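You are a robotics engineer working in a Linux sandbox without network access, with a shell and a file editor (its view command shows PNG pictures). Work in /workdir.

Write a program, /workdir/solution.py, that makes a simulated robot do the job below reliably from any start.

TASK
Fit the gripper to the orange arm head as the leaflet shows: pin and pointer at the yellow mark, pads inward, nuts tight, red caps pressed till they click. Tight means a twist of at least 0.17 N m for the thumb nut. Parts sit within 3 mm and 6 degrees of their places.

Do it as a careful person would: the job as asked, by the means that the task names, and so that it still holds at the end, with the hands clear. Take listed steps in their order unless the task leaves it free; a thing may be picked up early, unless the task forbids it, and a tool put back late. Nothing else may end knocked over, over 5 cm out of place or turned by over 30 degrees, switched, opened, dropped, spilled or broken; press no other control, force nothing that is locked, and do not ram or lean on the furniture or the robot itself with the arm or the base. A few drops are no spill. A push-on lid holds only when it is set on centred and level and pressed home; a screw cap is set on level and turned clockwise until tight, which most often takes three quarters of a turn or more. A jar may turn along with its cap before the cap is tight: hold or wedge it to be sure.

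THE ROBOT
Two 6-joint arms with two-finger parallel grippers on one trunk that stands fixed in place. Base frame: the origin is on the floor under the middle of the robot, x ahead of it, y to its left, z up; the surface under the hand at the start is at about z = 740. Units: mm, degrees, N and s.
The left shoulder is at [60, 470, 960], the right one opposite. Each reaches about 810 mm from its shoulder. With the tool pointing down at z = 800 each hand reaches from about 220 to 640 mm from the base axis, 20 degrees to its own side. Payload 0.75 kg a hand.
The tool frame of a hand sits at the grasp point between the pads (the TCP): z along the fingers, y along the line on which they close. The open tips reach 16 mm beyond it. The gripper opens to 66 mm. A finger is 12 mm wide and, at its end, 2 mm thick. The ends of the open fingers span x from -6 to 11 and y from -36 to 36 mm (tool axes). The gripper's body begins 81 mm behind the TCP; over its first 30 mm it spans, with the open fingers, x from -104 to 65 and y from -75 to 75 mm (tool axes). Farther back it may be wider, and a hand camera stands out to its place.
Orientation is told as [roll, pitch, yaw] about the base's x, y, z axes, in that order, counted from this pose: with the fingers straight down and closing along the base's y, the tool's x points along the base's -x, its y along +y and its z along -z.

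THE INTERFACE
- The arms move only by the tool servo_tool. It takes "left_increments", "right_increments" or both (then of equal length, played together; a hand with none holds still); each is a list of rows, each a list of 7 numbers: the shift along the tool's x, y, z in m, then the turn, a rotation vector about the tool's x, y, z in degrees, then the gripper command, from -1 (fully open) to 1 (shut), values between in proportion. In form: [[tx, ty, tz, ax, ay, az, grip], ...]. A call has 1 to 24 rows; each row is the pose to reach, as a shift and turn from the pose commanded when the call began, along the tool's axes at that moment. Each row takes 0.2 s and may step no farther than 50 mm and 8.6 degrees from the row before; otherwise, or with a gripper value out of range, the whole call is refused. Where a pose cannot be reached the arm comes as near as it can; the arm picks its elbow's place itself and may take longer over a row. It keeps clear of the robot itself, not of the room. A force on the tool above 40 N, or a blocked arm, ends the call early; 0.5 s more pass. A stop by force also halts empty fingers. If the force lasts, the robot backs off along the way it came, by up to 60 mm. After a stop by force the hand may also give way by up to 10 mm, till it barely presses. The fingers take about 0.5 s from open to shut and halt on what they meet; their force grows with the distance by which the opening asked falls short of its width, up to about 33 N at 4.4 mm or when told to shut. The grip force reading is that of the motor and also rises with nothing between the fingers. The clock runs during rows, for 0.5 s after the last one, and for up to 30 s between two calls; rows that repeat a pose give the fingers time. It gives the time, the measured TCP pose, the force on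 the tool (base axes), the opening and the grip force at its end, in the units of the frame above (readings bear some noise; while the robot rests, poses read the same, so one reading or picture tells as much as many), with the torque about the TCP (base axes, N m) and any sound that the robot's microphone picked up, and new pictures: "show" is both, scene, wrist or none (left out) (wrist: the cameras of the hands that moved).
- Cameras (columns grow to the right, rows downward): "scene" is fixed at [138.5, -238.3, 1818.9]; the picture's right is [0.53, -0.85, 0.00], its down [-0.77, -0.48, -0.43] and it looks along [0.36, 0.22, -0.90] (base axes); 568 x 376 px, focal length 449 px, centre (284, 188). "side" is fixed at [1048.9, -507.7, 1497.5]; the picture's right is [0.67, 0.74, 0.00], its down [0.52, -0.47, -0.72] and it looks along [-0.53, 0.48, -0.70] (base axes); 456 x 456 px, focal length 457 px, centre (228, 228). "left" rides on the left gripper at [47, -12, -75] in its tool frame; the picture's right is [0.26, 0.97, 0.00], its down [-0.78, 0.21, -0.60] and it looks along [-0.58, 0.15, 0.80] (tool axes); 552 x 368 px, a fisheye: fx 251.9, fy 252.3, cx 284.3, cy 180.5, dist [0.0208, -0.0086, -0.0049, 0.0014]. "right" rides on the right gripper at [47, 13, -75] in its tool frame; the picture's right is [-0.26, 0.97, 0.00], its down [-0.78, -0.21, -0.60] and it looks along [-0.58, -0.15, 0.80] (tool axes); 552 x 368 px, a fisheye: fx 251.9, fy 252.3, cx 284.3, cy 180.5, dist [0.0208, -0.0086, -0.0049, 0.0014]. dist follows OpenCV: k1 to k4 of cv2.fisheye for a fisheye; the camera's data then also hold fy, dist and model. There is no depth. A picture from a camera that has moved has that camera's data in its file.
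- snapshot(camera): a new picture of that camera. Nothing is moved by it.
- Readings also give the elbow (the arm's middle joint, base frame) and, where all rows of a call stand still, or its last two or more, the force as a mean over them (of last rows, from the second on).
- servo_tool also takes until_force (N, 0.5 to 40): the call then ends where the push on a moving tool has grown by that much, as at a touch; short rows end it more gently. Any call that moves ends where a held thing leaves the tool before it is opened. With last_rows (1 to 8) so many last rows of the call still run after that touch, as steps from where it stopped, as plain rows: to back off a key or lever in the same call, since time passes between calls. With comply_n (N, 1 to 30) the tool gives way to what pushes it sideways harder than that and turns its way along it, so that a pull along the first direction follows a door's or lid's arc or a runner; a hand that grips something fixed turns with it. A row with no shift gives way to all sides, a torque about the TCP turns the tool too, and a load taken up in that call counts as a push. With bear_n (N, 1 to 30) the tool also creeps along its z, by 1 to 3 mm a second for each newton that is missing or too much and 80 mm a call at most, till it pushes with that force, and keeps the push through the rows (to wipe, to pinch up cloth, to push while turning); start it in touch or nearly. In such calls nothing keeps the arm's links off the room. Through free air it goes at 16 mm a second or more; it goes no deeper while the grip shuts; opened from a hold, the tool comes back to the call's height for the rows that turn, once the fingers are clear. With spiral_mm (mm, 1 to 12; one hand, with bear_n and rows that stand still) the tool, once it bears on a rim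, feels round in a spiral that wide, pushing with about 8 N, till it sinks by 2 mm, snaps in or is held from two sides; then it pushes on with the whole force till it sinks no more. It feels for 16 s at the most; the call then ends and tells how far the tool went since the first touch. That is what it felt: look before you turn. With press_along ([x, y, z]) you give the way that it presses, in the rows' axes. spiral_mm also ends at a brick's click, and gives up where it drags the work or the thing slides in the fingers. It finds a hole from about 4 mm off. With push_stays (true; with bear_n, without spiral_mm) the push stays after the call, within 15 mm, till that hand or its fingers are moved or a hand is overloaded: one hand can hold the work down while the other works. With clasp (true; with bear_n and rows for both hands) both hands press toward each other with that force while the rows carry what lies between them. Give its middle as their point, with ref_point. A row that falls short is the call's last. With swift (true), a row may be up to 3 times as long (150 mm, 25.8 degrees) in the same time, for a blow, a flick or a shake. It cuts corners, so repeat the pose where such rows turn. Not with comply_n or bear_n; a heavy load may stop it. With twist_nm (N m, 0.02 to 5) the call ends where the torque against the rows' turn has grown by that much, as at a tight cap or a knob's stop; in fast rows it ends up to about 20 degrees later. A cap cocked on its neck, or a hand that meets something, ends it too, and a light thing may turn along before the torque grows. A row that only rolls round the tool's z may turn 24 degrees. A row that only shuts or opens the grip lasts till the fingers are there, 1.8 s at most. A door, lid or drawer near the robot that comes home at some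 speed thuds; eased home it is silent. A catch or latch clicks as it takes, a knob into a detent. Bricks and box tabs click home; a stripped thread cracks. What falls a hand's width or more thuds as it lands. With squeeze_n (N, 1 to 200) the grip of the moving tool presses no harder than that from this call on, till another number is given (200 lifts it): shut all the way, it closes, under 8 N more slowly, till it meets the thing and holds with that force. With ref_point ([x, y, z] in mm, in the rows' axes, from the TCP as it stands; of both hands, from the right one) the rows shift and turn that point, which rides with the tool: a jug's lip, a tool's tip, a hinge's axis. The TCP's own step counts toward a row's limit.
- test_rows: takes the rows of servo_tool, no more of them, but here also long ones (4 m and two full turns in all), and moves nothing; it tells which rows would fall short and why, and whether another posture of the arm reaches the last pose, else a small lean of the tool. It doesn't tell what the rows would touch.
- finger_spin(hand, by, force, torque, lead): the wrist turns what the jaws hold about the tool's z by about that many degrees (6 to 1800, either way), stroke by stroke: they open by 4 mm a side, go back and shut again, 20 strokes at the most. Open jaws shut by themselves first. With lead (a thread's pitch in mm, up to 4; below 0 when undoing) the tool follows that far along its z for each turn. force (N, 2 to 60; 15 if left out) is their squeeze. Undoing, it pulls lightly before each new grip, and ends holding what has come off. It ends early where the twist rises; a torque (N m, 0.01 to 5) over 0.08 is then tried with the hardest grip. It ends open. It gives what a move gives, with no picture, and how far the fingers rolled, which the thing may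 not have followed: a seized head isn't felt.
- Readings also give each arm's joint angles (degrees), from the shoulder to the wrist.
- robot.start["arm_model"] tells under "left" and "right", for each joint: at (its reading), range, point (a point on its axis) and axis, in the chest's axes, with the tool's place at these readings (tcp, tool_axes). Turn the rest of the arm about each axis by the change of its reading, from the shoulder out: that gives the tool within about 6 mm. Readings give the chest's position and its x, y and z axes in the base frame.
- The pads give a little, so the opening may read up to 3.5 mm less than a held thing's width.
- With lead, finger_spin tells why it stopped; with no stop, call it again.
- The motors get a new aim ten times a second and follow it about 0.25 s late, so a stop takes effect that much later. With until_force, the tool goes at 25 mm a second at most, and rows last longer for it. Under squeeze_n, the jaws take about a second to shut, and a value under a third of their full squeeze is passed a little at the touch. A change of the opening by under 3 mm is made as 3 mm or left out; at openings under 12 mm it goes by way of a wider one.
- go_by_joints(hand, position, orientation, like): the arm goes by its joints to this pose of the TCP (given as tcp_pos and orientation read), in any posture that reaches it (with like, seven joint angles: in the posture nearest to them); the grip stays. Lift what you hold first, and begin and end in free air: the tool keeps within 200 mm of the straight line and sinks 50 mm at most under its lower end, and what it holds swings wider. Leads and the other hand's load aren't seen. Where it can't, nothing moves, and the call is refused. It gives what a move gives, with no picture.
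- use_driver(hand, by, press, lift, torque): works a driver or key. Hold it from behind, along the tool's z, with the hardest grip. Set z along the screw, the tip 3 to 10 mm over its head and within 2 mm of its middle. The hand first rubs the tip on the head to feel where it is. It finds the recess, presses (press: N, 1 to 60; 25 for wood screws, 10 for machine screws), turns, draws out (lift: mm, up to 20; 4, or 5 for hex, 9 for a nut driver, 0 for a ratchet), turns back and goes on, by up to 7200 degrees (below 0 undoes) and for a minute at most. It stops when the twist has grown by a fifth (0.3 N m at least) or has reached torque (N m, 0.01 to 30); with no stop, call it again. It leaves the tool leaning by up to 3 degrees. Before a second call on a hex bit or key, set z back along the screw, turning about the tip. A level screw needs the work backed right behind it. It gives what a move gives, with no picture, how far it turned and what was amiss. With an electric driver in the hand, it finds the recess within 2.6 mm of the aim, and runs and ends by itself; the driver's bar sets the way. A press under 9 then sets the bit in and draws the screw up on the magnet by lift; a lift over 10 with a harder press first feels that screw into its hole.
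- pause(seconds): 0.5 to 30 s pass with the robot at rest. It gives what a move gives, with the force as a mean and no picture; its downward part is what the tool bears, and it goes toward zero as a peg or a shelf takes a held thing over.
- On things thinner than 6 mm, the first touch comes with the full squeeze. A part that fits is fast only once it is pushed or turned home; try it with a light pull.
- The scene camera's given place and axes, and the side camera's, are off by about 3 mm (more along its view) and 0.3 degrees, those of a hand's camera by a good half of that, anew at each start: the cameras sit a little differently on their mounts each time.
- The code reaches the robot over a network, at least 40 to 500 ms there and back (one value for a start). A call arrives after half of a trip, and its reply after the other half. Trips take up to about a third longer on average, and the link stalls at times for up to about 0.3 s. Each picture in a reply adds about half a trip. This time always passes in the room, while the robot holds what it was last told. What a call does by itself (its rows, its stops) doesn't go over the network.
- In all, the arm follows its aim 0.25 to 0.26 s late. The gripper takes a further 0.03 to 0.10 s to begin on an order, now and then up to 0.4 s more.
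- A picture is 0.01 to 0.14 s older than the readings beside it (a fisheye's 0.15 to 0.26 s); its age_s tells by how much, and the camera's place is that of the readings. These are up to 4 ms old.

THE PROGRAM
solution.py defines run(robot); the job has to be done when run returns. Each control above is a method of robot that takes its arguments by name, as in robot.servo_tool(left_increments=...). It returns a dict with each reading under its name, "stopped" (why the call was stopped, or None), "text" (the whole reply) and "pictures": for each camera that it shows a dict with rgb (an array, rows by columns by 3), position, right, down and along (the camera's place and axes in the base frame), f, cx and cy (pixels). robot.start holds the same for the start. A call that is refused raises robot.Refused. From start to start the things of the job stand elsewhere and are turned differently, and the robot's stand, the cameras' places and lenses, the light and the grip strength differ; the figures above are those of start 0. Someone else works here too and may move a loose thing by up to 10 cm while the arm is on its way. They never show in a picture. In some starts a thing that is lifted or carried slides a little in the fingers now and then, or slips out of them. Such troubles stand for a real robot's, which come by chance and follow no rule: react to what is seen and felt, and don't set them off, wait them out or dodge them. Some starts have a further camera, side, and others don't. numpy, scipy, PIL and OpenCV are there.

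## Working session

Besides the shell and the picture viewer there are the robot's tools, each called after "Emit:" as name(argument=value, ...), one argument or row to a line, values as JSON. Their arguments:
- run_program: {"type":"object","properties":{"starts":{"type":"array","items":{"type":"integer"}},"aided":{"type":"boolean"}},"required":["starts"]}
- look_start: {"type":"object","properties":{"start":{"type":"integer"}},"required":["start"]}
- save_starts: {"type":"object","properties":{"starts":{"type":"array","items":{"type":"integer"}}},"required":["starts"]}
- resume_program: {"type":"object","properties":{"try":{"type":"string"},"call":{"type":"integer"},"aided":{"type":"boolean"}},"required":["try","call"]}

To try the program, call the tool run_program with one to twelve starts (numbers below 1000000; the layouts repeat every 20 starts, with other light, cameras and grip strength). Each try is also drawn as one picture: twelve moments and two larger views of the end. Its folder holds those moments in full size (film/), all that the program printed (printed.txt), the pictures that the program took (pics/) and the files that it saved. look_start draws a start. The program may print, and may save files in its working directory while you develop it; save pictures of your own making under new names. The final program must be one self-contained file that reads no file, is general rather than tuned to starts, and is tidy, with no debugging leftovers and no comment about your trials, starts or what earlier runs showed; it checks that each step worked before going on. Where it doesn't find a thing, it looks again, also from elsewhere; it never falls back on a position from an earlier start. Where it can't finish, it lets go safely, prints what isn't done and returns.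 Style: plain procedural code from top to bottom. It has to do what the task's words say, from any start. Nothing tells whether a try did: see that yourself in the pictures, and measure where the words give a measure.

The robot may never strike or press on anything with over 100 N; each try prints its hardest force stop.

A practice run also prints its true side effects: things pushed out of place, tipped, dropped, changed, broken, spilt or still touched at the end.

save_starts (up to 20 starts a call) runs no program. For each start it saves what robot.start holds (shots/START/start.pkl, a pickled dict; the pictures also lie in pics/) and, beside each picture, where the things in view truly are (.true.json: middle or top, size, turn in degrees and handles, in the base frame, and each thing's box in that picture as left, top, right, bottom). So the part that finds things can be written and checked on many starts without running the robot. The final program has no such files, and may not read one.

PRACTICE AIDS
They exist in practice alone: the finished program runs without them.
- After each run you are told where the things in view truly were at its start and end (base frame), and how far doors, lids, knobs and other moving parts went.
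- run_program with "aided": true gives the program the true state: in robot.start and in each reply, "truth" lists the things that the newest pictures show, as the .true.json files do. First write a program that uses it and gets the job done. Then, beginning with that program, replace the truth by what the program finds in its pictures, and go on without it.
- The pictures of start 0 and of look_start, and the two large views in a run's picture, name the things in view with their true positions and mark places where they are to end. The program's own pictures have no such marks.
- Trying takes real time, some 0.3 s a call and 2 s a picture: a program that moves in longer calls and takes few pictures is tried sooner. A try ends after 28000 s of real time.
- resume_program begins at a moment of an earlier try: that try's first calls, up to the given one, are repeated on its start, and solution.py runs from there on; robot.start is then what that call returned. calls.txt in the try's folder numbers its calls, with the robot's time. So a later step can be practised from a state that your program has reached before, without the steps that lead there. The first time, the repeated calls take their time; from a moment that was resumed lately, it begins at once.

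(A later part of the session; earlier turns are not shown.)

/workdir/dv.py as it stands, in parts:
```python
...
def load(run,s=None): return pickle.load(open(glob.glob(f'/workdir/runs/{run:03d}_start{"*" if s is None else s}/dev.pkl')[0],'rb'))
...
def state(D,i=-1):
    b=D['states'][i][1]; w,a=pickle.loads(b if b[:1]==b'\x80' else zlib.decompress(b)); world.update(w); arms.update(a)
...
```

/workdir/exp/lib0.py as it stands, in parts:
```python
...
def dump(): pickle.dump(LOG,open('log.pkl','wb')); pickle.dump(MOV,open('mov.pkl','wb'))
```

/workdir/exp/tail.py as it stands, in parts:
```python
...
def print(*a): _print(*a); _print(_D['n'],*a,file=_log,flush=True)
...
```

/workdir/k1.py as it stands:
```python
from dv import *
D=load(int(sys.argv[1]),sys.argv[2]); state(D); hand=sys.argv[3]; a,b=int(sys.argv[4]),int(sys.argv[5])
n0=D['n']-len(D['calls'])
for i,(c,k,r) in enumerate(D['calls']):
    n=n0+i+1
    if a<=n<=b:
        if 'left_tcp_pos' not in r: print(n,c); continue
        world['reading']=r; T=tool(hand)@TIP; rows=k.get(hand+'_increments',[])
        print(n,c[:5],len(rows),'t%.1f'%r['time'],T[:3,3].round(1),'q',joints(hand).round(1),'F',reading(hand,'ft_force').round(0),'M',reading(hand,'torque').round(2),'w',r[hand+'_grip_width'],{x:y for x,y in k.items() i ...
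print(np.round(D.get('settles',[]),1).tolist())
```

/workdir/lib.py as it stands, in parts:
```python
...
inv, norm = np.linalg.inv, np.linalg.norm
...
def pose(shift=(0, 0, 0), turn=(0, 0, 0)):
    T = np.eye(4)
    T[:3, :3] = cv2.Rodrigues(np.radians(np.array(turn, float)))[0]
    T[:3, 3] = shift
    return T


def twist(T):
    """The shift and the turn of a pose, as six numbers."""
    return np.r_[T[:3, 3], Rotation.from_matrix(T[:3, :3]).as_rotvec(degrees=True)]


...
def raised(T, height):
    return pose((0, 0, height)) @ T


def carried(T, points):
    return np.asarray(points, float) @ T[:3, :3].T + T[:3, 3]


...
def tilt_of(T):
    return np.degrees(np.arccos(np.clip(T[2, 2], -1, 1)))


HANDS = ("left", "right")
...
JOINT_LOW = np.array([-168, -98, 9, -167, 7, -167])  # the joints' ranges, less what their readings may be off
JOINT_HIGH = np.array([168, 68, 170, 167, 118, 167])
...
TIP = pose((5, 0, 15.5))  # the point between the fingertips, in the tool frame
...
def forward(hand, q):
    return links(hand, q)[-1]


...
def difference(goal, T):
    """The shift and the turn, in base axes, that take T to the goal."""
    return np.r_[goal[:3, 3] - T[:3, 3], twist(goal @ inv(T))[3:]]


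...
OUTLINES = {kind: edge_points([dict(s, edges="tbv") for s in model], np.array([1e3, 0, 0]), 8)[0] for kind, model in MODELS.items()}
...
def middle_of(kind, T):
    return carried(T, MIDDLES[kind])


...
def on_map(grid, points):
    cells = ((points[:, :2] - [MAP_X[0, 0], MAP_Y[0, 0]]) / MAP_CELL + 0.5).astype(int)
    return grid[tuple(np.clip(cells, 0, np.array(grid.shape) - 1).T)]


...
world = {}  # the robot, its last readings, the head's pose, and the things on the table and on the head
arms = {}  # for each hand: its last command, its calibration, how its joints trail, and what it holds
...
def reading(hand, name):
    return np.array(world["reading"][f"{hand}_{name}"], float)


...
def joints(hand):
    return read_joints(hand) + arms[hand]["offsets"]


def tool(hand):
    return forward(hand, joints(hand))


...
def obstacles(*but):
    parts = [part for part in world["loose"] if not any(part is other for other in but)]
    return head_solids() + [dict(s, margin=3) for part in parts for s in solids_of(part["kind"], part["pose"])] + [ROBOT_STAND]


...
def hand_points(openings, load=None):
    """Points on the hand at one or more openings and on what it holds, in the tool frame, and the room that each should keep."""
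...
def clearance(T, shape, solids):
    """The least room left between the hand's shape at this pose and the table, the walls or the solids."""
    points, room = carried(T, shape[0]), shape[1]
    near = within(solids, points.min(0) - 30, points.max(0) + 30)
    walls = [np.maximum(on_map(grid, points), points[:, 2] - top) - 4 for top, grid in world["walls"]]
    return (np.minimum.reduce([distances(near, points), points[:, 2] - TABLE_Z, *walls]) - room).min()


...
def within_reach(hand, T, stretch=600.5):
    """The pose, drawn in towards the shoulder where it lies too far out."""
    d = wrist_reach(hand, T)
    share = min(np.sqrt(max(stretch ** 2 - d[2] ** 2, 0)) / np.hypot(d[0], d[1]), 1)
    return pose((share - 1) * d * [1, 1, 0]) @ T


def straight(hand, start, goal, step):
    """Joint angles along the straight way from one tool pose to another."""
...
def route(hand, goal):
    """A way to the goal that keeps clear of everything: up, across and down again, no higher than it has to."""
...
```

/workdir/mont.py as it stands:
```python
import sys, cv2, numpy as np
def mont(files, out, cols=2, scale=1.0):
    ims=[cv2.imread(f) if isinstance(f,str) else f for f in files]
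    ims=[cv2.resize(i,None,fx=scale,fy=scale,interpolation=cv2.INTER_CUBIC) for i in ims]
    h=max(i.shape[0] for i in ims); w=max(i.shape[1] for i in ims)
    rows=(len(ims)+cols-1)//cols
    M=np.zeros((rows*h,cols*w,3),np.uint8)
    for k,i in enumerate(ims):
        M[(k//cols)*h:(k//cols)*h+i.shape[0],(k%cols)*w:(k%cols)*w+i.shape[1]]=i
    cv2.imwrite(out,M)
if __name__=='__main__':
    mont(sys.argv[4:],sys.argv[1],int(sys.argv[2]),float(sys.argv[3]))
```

```bash
cd /workdir && export OMP_NUM_THREADS=1; cat > z8.py <<'E'
from dv import *
import collections
# collect loaded travels: state at the view after the lift, goal from the next loaded view
S=[]
for f in sorted(glob.glob('runs/03[13]*/dev.pkl')):
    D=pickle.load(open(f,'rb')); state(D,0); V=D['views']
    base={k:world[k] for k in ('walls','table')}
    for i in range(len(V)-1):
        w,a=pickle.loads(V[i]['state']); w2,a2=pickle.loads(V[i+1]['state']); h=V[i]['cam']
        if h in HANDS and a[h]['load'] and V[i+1]['cam']==h and a2[h]['load'] and norm((V[i]['tool']-V[i+1]['tool'])[:3,3])>40:
            r=[c[2] for c in D['calls'][:V[i]['call']] if 'left_tcp_pos' in c[2]][-1]; r={k:v for k,v in r.items() if k.startswith(('left','right'))}
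            a[h]['load']=a2[h]['load']
            S.append(dict(run=f[5:-8],w=w,a=a,hand=h,goal=raised(V[i+1]['tool'],8),reading=r,base=base))
pickle.dump(S,open('carries.pkl','wb')); print(len(S))
E
python z8.py; cat > z9.py <<'E'
from dv import *
import collections
S=pickle.load(open('carries.pkl','rb')); R=collections.defaultdict(list)
for s in S[::int(sys.argv[1])]:
    world.update(s['w']); world.update(s['base']); arms.update(s['a']); world['reading']=s['reading']; h=s['hand']; L=arms[h]['load']
    t=time.time()
    try: path=route(h,s['goal'])
    except Trouble: print('none',s['run'],L['kind']); continue
    t=time.time()-t
    T=[forward(h,q)@L['pose'] for q in [joints(h)]+path]; M=np.array([middle_of(L['kind'],x) for x in T]); z=np.array([carried(x,OUTLINES[L['kind']])[:,2].min() for x in T])
    over=np.hypot(*(M-world['head'][:3,3])[:,:2].T)<76
    drop=z-np.where(over,840,740); edge=on_map(world['table'],M)
    shape=hand_points(L['width'],L); sol=obstacles(); cl=min(clearance(forward(h,q),shape,sol) for q in path[2:-2] or path)
    R[L['kind']].append((len(path),norm(np.diff(M,axis=0),axis=1).sum(),z.max()-740,drop.mean(),drop.sum()/5,(edge<drop).sum(),edge.min(),cl,t))
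print('kind n | rows len top meandrop sum rows_near_edge min_edge clear cpu')
for k,v in R.items(): v=np.array(v); print(k.ljust(7),len(v),v.mean(0).round(1),'max top',v[:,2].max().round(),'min edge',v[:,6].min(),'min cl',v[:,7].min().round(1))
print('all',np.concatenate(list(R.values())).mean(0).round(1))
E
python z9.py 1
```

```text
332
kind n | rows len top meandrop sum rows_near_edge min_edge clear cpu
pin     24 [ 31.8 401.9 154.   91.5 615.1   9.7  96.1  15.5   0.1] max top 183.0 min edge 42.0 min cl 13.5
ring    24 [ 31.4 428.8 170.8 105.2 714.4   9.8 123.8  27.8   0.1] max top 209.0 min edge 48.0 min cl 17.1
plate   26 [ 38.3 425.2 171.9 116.3 950.1   6.  162.4  46.    0.2] max top 209.0 min edge 54.0 min cl 22.2
body    34 [ 37.5 444.  161.7 106.2 794.5   1.6 207.4  45.2   0.2] max top 214.0 min edge 84.0 min cl 23.0
washer  55 [ 29.1 442.1 182.6 120.6 747.7  11.1 106.5  25.5   0.2] max top 238.0 min edge 40.0 min cl 10.7
nut     53 [ 30.1 430.4 182.  119.9 769.6   8.2 141.   26.6   0.2] max top 268.0 min edge 24.0 min cl 15.8
finger  53 [  36.8  474.   202.   138.3 1068.1   12.3  134.5   33.9    0.3] max top 265.0 min edge 38.0 min cl 12.7
cap     63 [  44.8  564.4  270.   154.1 1512.4    7.5  188.    10.3    0.5] max top 400.0 min edge 174.0 min cl 5.4
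all [ 35.4 463.5 196.3 124.6 956.1   8.5 147.1  27.2   0.2]
```

```bash
cd /workdir && grep -l "DROP" runs/*/log.txt | wc -l; for f in runs/02[6-9]*/log.txt; do if grep -q "inject" $f; then echo "== $f"; grep "DROP\|recovered\|Not done" $f | sed 's/np.float64//g' | cut -c1-200; fi; done | head -150
```

```text
24
== runs/028_start160/log.txt
== runs/028_start161/log.txt
== runs/028_start162/log.txt
== runs/028_start163/log.txt
== runs/028_start164/log.txt
== runs/028_start165/log.txt
== runs/028_start166/log.txt
== runs/028_start167/log.txt
== runs/028_start168/log.txt
== runs/028_start169/log.txt
== runs/028_start170/log.txt
== runs/028_start171/log.txt
== runs/029_start160/log.txt
 73 DROP pin <348.6 80.2 873.0 y14.6 t0.7>
 76 recovered pin [('<325.5 113.1 746.0 y-53.4 t90.0>', 'table', (0.81))] TRUE [([333.0, 104.0, 746.0], 90)]
 189 DROP plate <492.2 129.3 922.6 y-7.5 t33.3>
 192 recovered plate [('<560.6 270.3 740.0 y168.5 t0.0>', 'table', (0.45))] TRUE [([497.0, 274.0, 746.0], 0)]
 244 DROP body <701.7 272.3 849.0 y87.9 t1.4>
 248 recovered body [('<699.2 271.1 740.0 y92.0 t0.0>', 'table', (0.73))] TRUE [([695.0, 284.0, 774.0], 0)]
 669 DROP finger <484.4 -33.4 950.5 y-62.2 t31.2>
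 689 recovered finger [('<652.3 -343.1 740.0 y175.8 t0.0>', 'table', (0.72)), ('<454.4 114.4 750.0 y-91.2 t0.0>', 'dark', (0.49))] TRUE [([316.0, -68.0, 767.0], 0), ([657.0, -334.0, 767.0], 0)]
2538 Not done: finger, cap, cap (the finger was not found)
== runs/029_start161/log.txt
 131 DROP plate <461.0 226.4 945.5 y164.9 t0.2>
 134 recovered plate [('<460.5 226.9 740.5 y165.1 t0.0>', 'table', (0.83))] TRUE [([463.0, 229.0, 746.0], 0)]
 274 DROP nut <517.7 -121.3 919.3 y55.5 t0.3>
 277 recovered nut [('<439.1 -162.8 739.9 y0.0 t0.0>', 'table', (0.82)), ('<518.3 -121.0 740.0 y0.0 t0.0>', 'table', (0.81))] TRUE [([442.0, -161.0, 752.0], 0), ([522.0, -119.0, 752.0], 0)]
 602 DROP finger <326.5 -135.4 971.7 y-134.4 t7.0>
 614 recovered finger [('<398.0 75.0 750.0 y-3.1 t0.0>', 'dark', (0.42))] TRUE [([526.0, 20.0, 927.0], 0), ([290.0, -497.0, 752.0], 90)]
 745 DROP cap <429.7 -208.7 920.9 y84.7 t0.2>
 748 recovered cap [('<431.4 -208.0 739.9 y0.0 t0.0>', 'table', (0.82)), ('<672.2 -175.5 739.9 y0.0 t0.0>', 'table', (0.72))] TRUE [([676.0, -173.0, 748.0], 0), ([435.0, -206.0, 748.0], 0)]
== runs/029_start162/log.txt
 166 DROP body <731.3 328.5 865.9 y169.3 t18.3>
 226 recovered body [] TRUE [([807.0, 338.0, 772.0], 139)]
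754 Not done: body, washer, washer, nut, nut, finger, finger, cap, cap (the body was not found)
== runs/029_start163/log.txt
 128 recovered plate [('<371.0 290.6 740.4 y99.4 t0.0>', 'table', (0.83))] TRUE [([367.0, 294.0, 746.0], 0)]
 174 DROP body <557.3 280.7 920.5 y48.1 t1.2>
 178 recovered body [('<560.5 277.9 740.5 y47.8 t0.0>', 'table', (0.72))] TRUE [([561.0, 288.0, 774.0], 0)]
 196 recovered body [('<567.3 282.0 740.6 y48.7 t0.0>', 'table', (0.73))] TRUE [([567.0, 292.0, 774.0], 0)]
 242 DROP washer <292.6 75.0 948.9 y64.9 t0.3>
 245 recovered washer [('<245.8 -18.5 740.0 y0.0 t0.0>', 'table', (0.77)), ('<591.7 -35.4 750.0 y0.0 t0.0>', 'dark', (0.52))] TRUE [([289.0, 77.0, 744.0], 0), ([245.0, -17.0, 744.0], 0)]
 295 DROP washer <309.2 11.1 947.8 y-43.3 t0.3>
 298 recovered washer [('<391.9 92.5 840.0 y-0.0 t0.0>', 'grey', (0.56))] TRUE [([440.0, 10.0, 864.0], 0), ([298.0, 29.0, 744.0], 0)]
 635 recovered finger [('<572.7 -90.7 739.9 y132.3 t0.0>', 'table', (0.75)), ('<474.7 -173.8 751.9 y-56.8 t90.0>', 'table', (0.7))] TRUE [([453.0, -151.0, 752.0], 90), ([578.0, -79.0, 767.0], 0)]
 738 DROP finger <345.4 -141.0 792.7 y-29.4 t40.4>
 741 recovered finger [('<357.2 -184.1 751.9 y-115.1 t90.0>', 'table', (0.76))] TRUE [([338.0, -202.0, 752.0], 90), ([475.0, 70.0, 927.0], 0)]
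== runs/029_start164/log.txt
 76 DROP pin <435.6 191.1 916.3 y-116.0 t4.8>
 79 recovered pin [('<386.1 250.5 746.0 y-165.0 t90.0>', 'table', (0.6))] TRUE [([369.0, 250.0, 746.0], 90)]
 338 DROP nut <600.7 -218.2 805.3 y24.9 t0.1>
 341 recovered nut [('<555.9 -130.0 740.0 y0.0 t0.0>', 'table', (0.84)), ('<600.2 -217.6 740.0 y0.0 t0.0>', 'table', (0.84))] TRUE [([555.0, -124.0, 752.0], 0), ([600.0, -211.0, 752.0], 0)]
 679 DROP finger <583.0 -304.8 792.4 y98.7 t1.4>
 682 recovered finger [('<583.3 -304.2 739.9 y97.4 t0.0>', 'table', (0.8))] TRUE [([592.0, -297.0, 767.0], 0), ([525.0, 20.0, 927.0], 0)]
 749 DROP cap <509.7 -307.3 887.7 y-4.7 t0.1>
 752 recovered cap [('<508.1 -306.6 739.9 y0.0 t0.0>', 'table', (0.78)), ('<622.3 -169.4 740.0 y0.0 t0.0>', 'table', (0.69))] TRUE [([622.0, -163.0, 748.0], 0), ([509.0, -301.0, 748.0], 0)]
== runs/029_start165/log.txt
 113 DROP ring <444.2 160.3 926.0 y-59.4 t6.6>
 116 recovered ring [('<437.6 206.0 754.0 y88.0 t90.0>', 'table', (0.79))] TRUE [([441.0, 215.0, 754.0], 90)]
 172 DROP plate <482.5 363.2 904.7 y-78.5 t0.1>
 175 recovered plate [('<482.6 363.0 739.7 y-78.4 t0.0>', 'table', (0.86))] TRUE [([485.0, 360.0, 746.0], 0)]
 233 DROP body <442.9 313.8 848.0 y-67.3 t36.7>
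 236 recovered body [('<469.1 321.2 739.4 y-86.0 t0.0>', 'table', (0.79))] TRUE [([696.0, 227.0, 774.0], 0)]
 629 DROP finger <261.8 -91.2 931.5 y149.1 t0.5>
 632 recovered finger [('<262.6 -89.0 739.8 y147.7 t0.0>', 'table', (0.79)), ('<410.5 -133.3 739.9 y-11.3 t0.0>', 'table', (0.71))] TRUE [([413.0, -145.0, 767.0], 0), ([281.0, -107.0, 767.0], 0)]
== runs/029_start166/log.txt
 160 DROP body <581.6 126.3 903.4 y-34.6 t9.5>
 163 recovered body [('<711.4 301.2 739.6 y166.9 t0.0>', 'table', (0.69))] TRUE [([700.0, 306.0, 774.0], 0)]
 469 DROP nut <346.4 -106.6 902.9 y-64.7 t0.6>
 472 recovered nut [('<349.9 -113.3 751.9 y-59.0 t90.0>', 'table', (0.82))] TRUE [([490.0, -40.0, 881.0], 0), ([354.0, -123.0, 752.0], 90)]
 632 DROP finger <323.7 -280.7 957.7 y92.5 t30.6>
 638 recovered finger [('<580.6 -141.4 740.2 y47.6 t0.0>', 'table', (0.71)), ('<378.2 -83.7 773.8 y164.0 t81.6>', 'dark', (0.53))] TRUE [([580.0, -145.0, 767.0], 0), ([353.0, -99.0, 752.0], 90)]
 748 DROP finger <332.6 -132.4 832.2 y-173.7 t89.9>
 751 recovered finger [('<333.3 -133.1 752.0 y-173.3 t90.0>', 'table', (0.76))] TRUE [([526.0, 20.0, 927.0], 0), ([356.0, -121.0, 752.0], 90)]
== runs/029_start167/log.txt
 73 DROP pin <362.3 170.2 900.1 y51.5 t15.6>
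 76 recovered pin [('<336.5 151.7 746.0 y33.3 t90.0>', 'table', (0.8))] TRUE [([347.0, 158.0, 746.0], 90)]
 631 DROP finger <415.3 -176.7 908.3 y-101.5 t0.5>
 634 recovered finger [('<416.0 -177.7 740.0 y-99.4 t0.0>', 'table', (0.71))] TRUE [([525.0, -30.0, 927.0], 0), ([407.0, -177.0, 767.0], 0)]
 689 DROP cap <521.9 -208.9 904.7 y30.1 t0.5>
 692 recovered cap [('<574.7 -344.5 739.9 y0.0 t0.0>', 'table', (0.76)), ('<523.6 -205.4 749.0 y70.2 t90.0>', 'table', (0.66))] TRUE [([526.0, -199.0, 749.0], 90), ([573.0, -346.0, 748.0], 0)]
 763 DROP cap <539.6 -177.9 981.5 y0.1 t0.5>
 766 recovered cap [('<538.4 -177.4 739.9 y0.0 t0.0>', 'table', (0.78))] TRUE [([533.0, -30.0, 921.0], 0), ([537.0, -179.0, 748.0], 0)]
== runs/029_start168/log.txt
 75 DROP pin <463.2 259.9 923.0 y29.1 t3.2>
 78 recovered pin [('<450.0 255.9 740.0 y-0.0 t0.0>', 'table', (0.58))] TRUE [([448.0, 254.0, 746.0], 90)]
 173 DROP ring <348.3 131.8 807.5 y-104.8 t0.2>
 176 recovered ring [('<324.7 140.5 740.0 y0.0 t0.0>', 'table', (0.63))] TRUE [([329.0, 141.0, 752.0], 0)]
 270 recovered body [('<644.2 220.8 739.9 y-149.5 t0.0>', 'table', (0.77))] TRUE [([643.0, 213.0, 774.0], 0)]
 356 DROP washer <668.6 -369.5 884.4 y-0.1 t0.6>
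 359 recovered washer [('<675.7 -365.4 740.0 y0.0 t0.0>', 'table', (0.86))] TRUE [([490.0, -40.0, 864.0], 0), ([678.0, -368.0, 744.0], 0)]
 570 DROP nut <527.0 -192.7 893.1 y120.5 t0.2>
 573 recovered nut [('<472.2 -163.2 764.0 y165.8 t180.0>', 'table', (0.86))] TRUE [([475.0, -165.0, 752.0], 180), ([490.0, -40.0, 881.0], 0)]
== runs/029_start169/log.txt
 75 DROP pin <428.9 17.0 874.8 y-25.8 t10.4>
 78 recovered pin [('<261.9 -235.5 740.1 y0.0 t0.0>', 'table', (0.33))] TRUE [([218.0, 50.0, 52.0], 90)]
622 Not done: pin, ring, plate, body, washer, washer, nut, nut, finger, finger, cap, cap (no hand can take and fit the pin)
== runs/029_start170/log.txt
 75 DROP pin <453.8 34.1 876.6 y-73.5 t10.1>
 84 recovered pin [('<460.4 69.1 846.0 y-98.5 t90.0>', 'grey', (0.85))] TRUE [([459.0, 58.0, 846.0], 90)]
 297 DROP washer <314.0 -54.4 825.9 y60.1 t0.2>
 300 recovered washer [('<306.8 -65.4 739.9 y0.0 t0.0>', 'table', (0.8))] TRUE [([360.0, -362.0, 744.0], 0), ([390.0, -233.0, 744.0], 0)]
 630 DROP finger <499.9 -329.4 824.7 y-27.8 t0.3>
 634 recovered finger [('<367.8 -291.5 740.1 y-162.6 t0.0>', 'table', (0.73)), ('<500.6 -329.5 739.9 y-27.5 t0.0>', 'table', (0.72))] TRUE [([367.0, -285.0, 767.0], 0), ([502.0, -334.0, 767.0], 0)]
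 727 DROP cap <517.5 -145.2 918.3 y38.8 t0.1>
 730 recovered cap [('<516.1 -145.4 739.9 y0.0 t0.0>', 'table', (0.75)), ('<442.1 -191.7 740.0 y-0.0 t0.0>', 'table', (0.68))] TRUE [([532.0, -179.0, 748.0], 0), ([444.0, -191.0, 748.0], 0)]
== runs/029_start171/log.txt
 155 DROP body <529.4 348.5 825.4 y179.4 t0.2>
 158 recovered body [('<527.3 350.9 739.3 y180.0 t0.0>', 'table', (0.76))] TRUE [([516.0, 356.0, 774.0], 0)]
 184 recovered body [('<536.0 294.9 739.4 y175.1 t0.0>', 'table', (0.74))] TRUE [([526.0, 300.0, 774.0], 0)]
 308 DROP nut <439.2 -76.5 885.0 y-49.7 t1.2>
 311 recovered nut [('<440.1 -77.6 739.7 y0.0 t0.0>', 'table', (0.85)), ('<417.3 -297.6 739.9 y0.0 t0.0>', 'table', (0.85))] TRUE [([440.0, -74.0, 752.0], 0), ([419.0, -294.0, 752.0], 0)]
 711 DROP cap <614.5 -115.1 832.4 y50.3 t0.3>
 714 recovered cap [('<609.7 -120.2 748.9 y-105.1 t90.0>', 'table', (0.72)), ('<473.6 -208.7 739.9 y0.0 t0.0>', 'table', (0.7))] TRUE [([608.0, -123.0, 749.0], 90), ([475.0, -204.0, 748.0], 0)]
 828 DROP cap <486.2 14.9 961.0 y52.1 t24.0>
 848 recovered cap [('<431.3 -132.4 757.0 y-163.0 t180.0>', 'table', (0.6))] TRUE [([533.0, 120.0, 921.0], 0), ([430.0, -133.0, 750.0], 135)]
```

```bash
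cd /workdir && export OMP_NUM_THREADS=1; python k1.py 33 206 left 127 135 | cut -c1-220 | head -9; python k1.py 33 197 right 576 582 | cut -c1-220 | head -7; cat > z10.py <<'E'
from dv import *
D=load(33,206); 
for n in (130,131,132): print(D['calls'][n-1][2]['text'][:600]); print()
E
python z10.py | grep -v "^left_\|^right_" | cut -c1-300
```

```text
127 servo 4 t261.5 [457.6 275.9 743.7] q [ 35.8  49.1  77.4 -22.1  76.1 142.8] F [ 5. -3.  0.] M [0.26 0.13 0.03] w 49.5 {}  
128 servo 6 t263.5 [456.7 277.1 770.4] q [ 35.8  45.9  77.9 -22.   78.9 141.9] F [ 5. -3. -5.] M [-0.05 -0.06  0.01] w 49.5 {}  
129 snapshot
130 servo 24 t271.2 [466.  221.2 965.7] q [ 36.6  34.4  56.  -13.  101.5  92.2] F [-6.  5. -4.] M [-0.01 -0.05  0.05] w 49.3 {}  
131 servo 24 t276.8 [484.7  76.1 962.5] q [38.3 42.8 41.3 12.6 86.1 -9.2] F [-8.  7. -4.] M [0.08 0.05 0.03] w 49.3 {}  
132 servo 16 t279.9 [491.1  20.4 984.1] q [ 38.9  46.1  34.5  22.9  80.5 -49.3] F [-8.  7. -4.] M [-0.09  0.01 -0.04] w 0.0 {} stopped in row 10 (left hand): the held  
133 servo 3 t282.1 [490.4  20.8 984.2] q [ 38.9  46.1  34.4  22.9  80.7 -49.2] F [-6.  3. -1.] M [0.02 0.09 0.  ] w 56.5 {}  
134 servo 8 t284.6 [ 491.    40.3 1040.4] q [ 37.2  43.3  29.2  23.3  86.8 -47.8] F [ 2. -2. -1.] M [-0.01 -0.08  0.01] w 56.5 {}  
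135 snapshot
576 servo 6 t1154.9 [ 339.6 -230.7  780.8] q [  14.3   36.5  111.7   55.5   68.8 -147.6] F [-3. -1.  3.] M [-0.01  0.06  0.04] w 28.8 {}  
577 servo 4 t1156.6 [ 340.1 -230.6  780.6] q [  14.4   36.5  111.6   55.5   68.7 -147.6] F [-1. -1.  3.] M [0.02 0.08 0.05] w 12.0 {}  
578 servo 6 t1158.5 [ 340.3 -230.8  809. ] q [  14.4   32.1  112.    54.1   71.1 -144.2] F [ 3.  0. -4.] M [-0.04 -0.09 -0.01] w 12.0 {}  
579 snapshot
580 servo 24 t1162.1 [ 340.7 -230.1  921.9] q [  14.4   16.7  109.5   50.8   81.8 -129.6] F [-1.  0. -3.] M [ 0.03 -0.09 -0.06] w 0.0 {} stopped in row 9 (right hand): the held  
581 servo 22 t1167.6 [ 335.8 -242.9  908. ] q [ 39.4  12.  101.8   0.1  75.    0. ] F [ 1. -1. -3.] M [0.04 0.03 0.05] w 0.0 {}  
582 servo 2 t1169.1 [ 336.4 -242.6  909. ] q [ 39.5  12.  101.6  -0.   75.1   0.1] F [-0. -2. -3.] M [ 0.02 -0.04  0.03] w 66.0 {}  
time: 271.2
left joints allow

time: 276.8
left joints allow a

time: 279.9
left joints allow
```

```bash
cd /workdir && export OMP_NUM_THREADS=1; cp -r src src_033; cat > z11.py <<'E'
from dv import *
import collections
def between(start,goal,step,power=1):
    way = difference(goal @ TIP, start @ TIP)
    count = int(max(norm(way[:3]) / step, norm(way[3:]) * 4 / step)) + 1
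    return [pose((start @ TIP)[:3, 3] + share * way[:3], share**power * way[3:]) @ pose(turn=twist(start)[3:]) @ inv(TIP) for share in np.arange(0, count + 1) / count]
why=collections.Counter()
def low_route(hand,goal,power=1):
    start,solids,shape=tool(hand),obstacles(),hand_points(reading(hand,'grip_width'),arms[hand]['load'])
    least=min(clearance(T,shape,solids) for T in (start,goal)); poses=between(start,goal,12,power); ends=np.array([start[:3,3],goal[:3,3]])
    lifts=[]
    for T in poses:
        wanted=min(22,least-1+0.35*norm(ends[:,:2]-T[:2,3],axis=1).min())
        lifts.append(next((h for h in range(0,250,6) if clearance(within_reach(hand,raised(T,h)),shape,solids)>=wanted),250))
    lifts=np.array(lifts,float)
    for _ in range(len(lifts)**2): lifts[1:-1]=np.maximum(lifts[1:-1],(lifts[:-2]+lifts[2:])/2)
    P=[raised(T,h) for T,h in zip(poses,lifts)]
    P=[start]+P[2:-1:2]+[goal]
    path=np.array([q for a,b in zip(P,P[1:]) for q in straight(hand,a,b,25)])
    if lifts.max()>=250: why['high']+=1; return
    if not ((JOINT_LOW-2<path)&(path<JOINT_HIGH+2)).all(): why['lim%s'%np.nonzero(~((JOINT_LOW-2<path)&(path<JOINT_HIGH+2)).all(0))[0]]+=1; return
    if abs(np.diff(np.r_[[joints(hand)],path],axis=0)).max()>15: why['jump']+=1; return
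    return list(path)
def stats(h,path):
    L=arms[h]['load']
    T=[forward(h,q)@L['pose'] for q in [joints(h)]+path]; M=np.array([middle_of(L['kind'],x) for x in T]); z=np.array([carried(x,OUTLINES[L['kind']])[:,2].min() for x in T])
    over=np.hypot(*(M-world['head'][:3,3])[:,:2].T)<76
    drop=z-np.where(over,840,740); edge=on_map(world['table'],M); ds=norm(np.diff(M,axis=0),axis=1)
    near=np.hypot(*(M-world['head'][:3,3])[:,:2].T)<135
    return (len(path),ds.sum(),z.max()-740,(drop[1:]*ds).sum()/ds.sum(),ds[near[1:]].sum(),max(tilt_of(x) for x in T) if tilt_of(T[0])<20 else 0,ds[(edge<drop)[1:]].sum())
if __name__=='__main__':
  S=pickle.load(open('carries.pkl','rb')); R=collections.defaultdict(list); N=collections.Counter()
  for s in S[::int(sys.argv[1])]:
    world.update(s['w']); world.update(s['base']); arms.update(s['a']); world['reading']=s['reading']; h=s['hand']; k=arms[h]['load']['kind']
    old=route(h,s['goal']); t=time.time(); new=low_route(h,s['goal']); t=time.time()-t; N[k]+=1
    R[k,new is not None].append(stats(h,old)+stats(h,new or old)+(t,))
  print('kind ok n | rows len top meandrop nearhead tilt nearedge')
  for k,v in sorted(R.items()): v=np.array(v); print(str(k).ljust(18),len(v),v.mean(0)[:7].round(0),v.mean(0)[7:].round(1))
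  print(why)
E
python z11.py 1
```

```text
kind ok n | rows len top meandrop nearhead tilt nearedge
('body', False)    4 [ 68. 532. 134.  73.   0.  53.   0.] [ 67.5 532.4 134.   73.    0.   53.    0.    0.2]
('body', True)     30 [ 34. 432. 165. 115. 135.   7.  24.] [ 19.7 302.1 136.3  87.3 113.9   0.7   7.    0.1]
('cap', False)     20 [ 72. 721. 374. 186. 699.  56. 224.] [ 72.  720.6 373.9 186.  699.   55.9 224.4   0.3]
('cap', True)      43 [ 32. 492. 222. 150. 207.   4.  34.] [ 21.1 338.  205.8 108.7 192.4   0.5   2.5   0.1]
('finger', False)  8 [ 57. 545. 204. 136. 138.  36. 120.] [ 57.4 544.9 203.9 135.6 137.6  36.  120.3   0.1]
('finger', True)   45 [ 33. 461. 202. 144. 145.   6. 156.] [ 20.5 320.3 184.  101.6 148.9   0.5  36.5   0.1]
('nut', True)      53 [ 30. 430. 182. 125. 162.   4. 115.] [ 17.5 300.1 166.2  94.8 152.9   0.4  28.3   0.1]
('pin', True)      24 [ 32. 402. 154.  95. 199.   7. 127.] [ 16.8 280.6 133.   65.  185.3   0.4   0.    0.1]
('plate', False)   6 [ 56. 461. 172. 120. 148.  15.  87.] [ 55.5 461.1 171.5 120.  148.1  15.3  87.2   0.1]
('plate', True)    20 [ 33. 414. 172. 118. 157.   6.  66.] [ 19.  299.7 150.5  93.  136.5   0.5   0.    0.1]
('ring', False)    1 [ 56. 521. 178. 122. 199.  15.  14.] [ 56.  521.3 177.7 122.1 199.2  15.   13.6   0.1]
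('ring', True)     23 [ 30. 425. 171. 110. 193.   4. 144.] [ 15.9 295.9 146.8  73.5 182.6   0.5   0.    0.1]
('washer', False)  1 [ 85. 785. 219. 154. 171.  44. 278.] [ 85.  785.4 219.1 154.3 171.   43.8 278.1   0.4]
('washer', True)   54 [ 28. 436. 182. 127. 153.   3. 168.] [ 16.9 310.8 170.7  97.3 150.2   0.7  65.5   0.1]
Counter({'lim[5]': 14, 'jump': 14, 'lim[3 5]': 8, 'lim[4 5]': 2, 'lim[1 4 5]': 2})
```

```bash
cd /workdir && ls && wc -l src/*.py && cat b.sh && cat z11.py
```

```text
__pycache__
an1.py
b.sh
bias.pkl
c1.py
c2.py
c3.py
c4.py
c5.py
carries.pkl
dev.py
drops.pkl
dv.py
e1.py
e1.txt
e2.py
e3.py
e4.py
e5.py
e6.py
e7.py
e8.py
exp
g1.py
g10.py
g2.py
g3.py
g4.py
g5.py
g6.py
g7.py
g8.py
g9.py
geo.py
head.pkl
headposes.pkl
heads.pkl
inhand.pkl
j1.py
j2.py
j3.py
j4.py
k1.py
k2.py
k3.py
l1.py
lg.sh
lib.py
loads.pkl
m1.py
m1a.txt
m1b.txt
m2.py
m3.py
mk.py
mk2.py
mont.py
o1.py
p1.py
p2.py
p3.py
p3a.txt
p3b.txt
p4.py
p5.py
pics
plot.py
q1.py
q2.py
q3.py
q4.py
q5.py
r1.py
runs
s1.py
s2.py
s3.py
s4.py
shots
slide0.pkl
slide1.pkl
smoke.py
solution.py
src
src_022
src_025
src_027
src_029
src_031
src_033
start0
sub.py
tab.pkl
takes.pkl
v1.py
v2.py
v3.py
v4.py
v5.py
v6.py
view
w1.py
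w10.py
w11.py
w12.py
w13.py
w14.py
w15.py
w16.py
w17.py
w18.py
w2.py
w3.py
w4.py
w5.py
w6.py
w7.py
w8.py
w9.py
x1.py
x2.py
x3.py
x4.py
x5.py
x6.py
x7.py
y1.py
y2.py
y3.py
y4.py
y5.py
y6.py
y7.py
y8.py
y9.py
z1.py
z10.py
z11.py
z1a.txt
z1b.txt
z2.py
z3.py
z3.txt
z4.py
z5.py
z6.py
z7.py
z8.py
z9.py
  127 src/a_geometry.py
  231 src/b_shapes.py
  330 src/c_vision.py
  363 src/d_motion.py
  219 src/e_plan.py
  548 src/f_job.py
 1818 total
#!/bin/bash
cd /workdir; cat src/*.py > lib.py; if [ -n "$1" ]; then cat lib.py exp/tail.py exp/blob.py exp/$1.py > solution.py; else cp lib.py solution.py; fi; python -m py_compile solution.py
from dv import *
import collections
def between(start,goal,step,power=1):
    way = difference(goal @ TIP, start @ TIP)
    count = int(max(norm(way[:3]) / step, norm(way[3:]) * 4 / step)) + 1
    return [pose((start @ TIP)[:3, 3] + share * way[:3], share**power * way[3:]) @ pose(turn=twist(start)[3:]) @ inv(TIP) for share in np.arange(0, count + 1) / count]
why=collections.Counter()
def low_route(hand,goal,power=1):
    start,solids,shape=tool(hand),obstacles(),hand_points(reading(hand,'grip_width'),arms[hand]['load'])
    least=min(clearance(T,shape,solids) for T in (start,goal)); poses=between(start,goal,12,power); ends=np.array([start[:3,3],goal[:3,3]])
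    lifts=[]
    for T in poses:
        wanted=min(22,least-1+0.35*norm(ends[:,:2]-T[:2,3],axis=1).min())
        lifts.append(next((h for h in range(0,250,6) if clearance(within_reach(hand,raised(T,h)),shape,solids)>=wanted),250))
    lifts=np.array(lifts,float)
    for _ in range(len(lifts)**2): lifts[1:-1]=np.maximum(lifts[1:-1],(lifts[:-2]+lifts[2:])/2)
    P=[raised(T,h) for T,h in zip(poses,lifts)]
    P=[start]+P[2:-1:2]+[goal]
    path=np.array([q for a,b in zip(P,P[1:]) for q in straight(hand,a,b,25)])
    if lifts.max()>=250: why['high']+=1; return
    if not ((JOINT_LOW-2<path)&(path<JOINT_HIGH+2)).all(): why['lim%s'%np.nonzero(~((JOINT_LOW-2<path)&(path<JOINT_HIGH+2)).all(0))[0]]+=1; return
    if abs(np.diff(np.r_[[joints(hand)],path],axis=0)).max()>15: why['jump']+=1; return
    return list(path)
def stats(h,path):
    L=arms[h]['load']
    T=[forward(h,q)@L['pose'] for q in [joints(h)]+path]; M=np.array([middle_of(L['kind'],x) for x in T]); z=np.array([carried(x,OUTLINES[L['kind']])[:,2].min() for x in T])
    over=np.hypot(*(M-world['head'][:3,3])[:,:2].T)<76
    drop=z-np.where(over,840,740); edge=on_map(world['table'],M); ds=norm(np.diff(M,axis=0),axis=1)
    near=np.hypot(*(M-world['head'][:3,3])[:,:2].T)<135
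    return (len(path),ds.sum(),z.max()-740,(drop[1:]*ds).sum()/ds.sum(),ds[near[1:]].sum(),max(tilt_of(x) for x in T) if tilt_of(T[0])<20 else 0,ds[(edge<drop)[1:]].sum())
if __name__=='__main__':
  S=pickle.load(open('carries.pkl','rb')); R=collections.defaultdict(list); N=collections.Counter()
  for s in S[::int(sys.argv[1])]:
    world.update(s['w']); world.update(s['base']); arms.update(s['a']); world['reading']=s['reading']; h=s['hand']; k=arms[h]['load']['kind']
    old=route(h,s['goal']); t=time.time(); new=low_route(h,s['goal']); t=time.time()-t; N[k]+=1
    R[k,new is not None].append(stats(h,old)+stats(h,new or old)+(t,))
  print('kind ok n | rows len top meandrop nearhead tilt nearedge')
  for k,v in sorted(R.items()): v=np.array(v); print(str(k).ljust(18),len(v),v.mean(0)[:7].round(0),v.mean(0)[7:].round(1))
  print(why)
```

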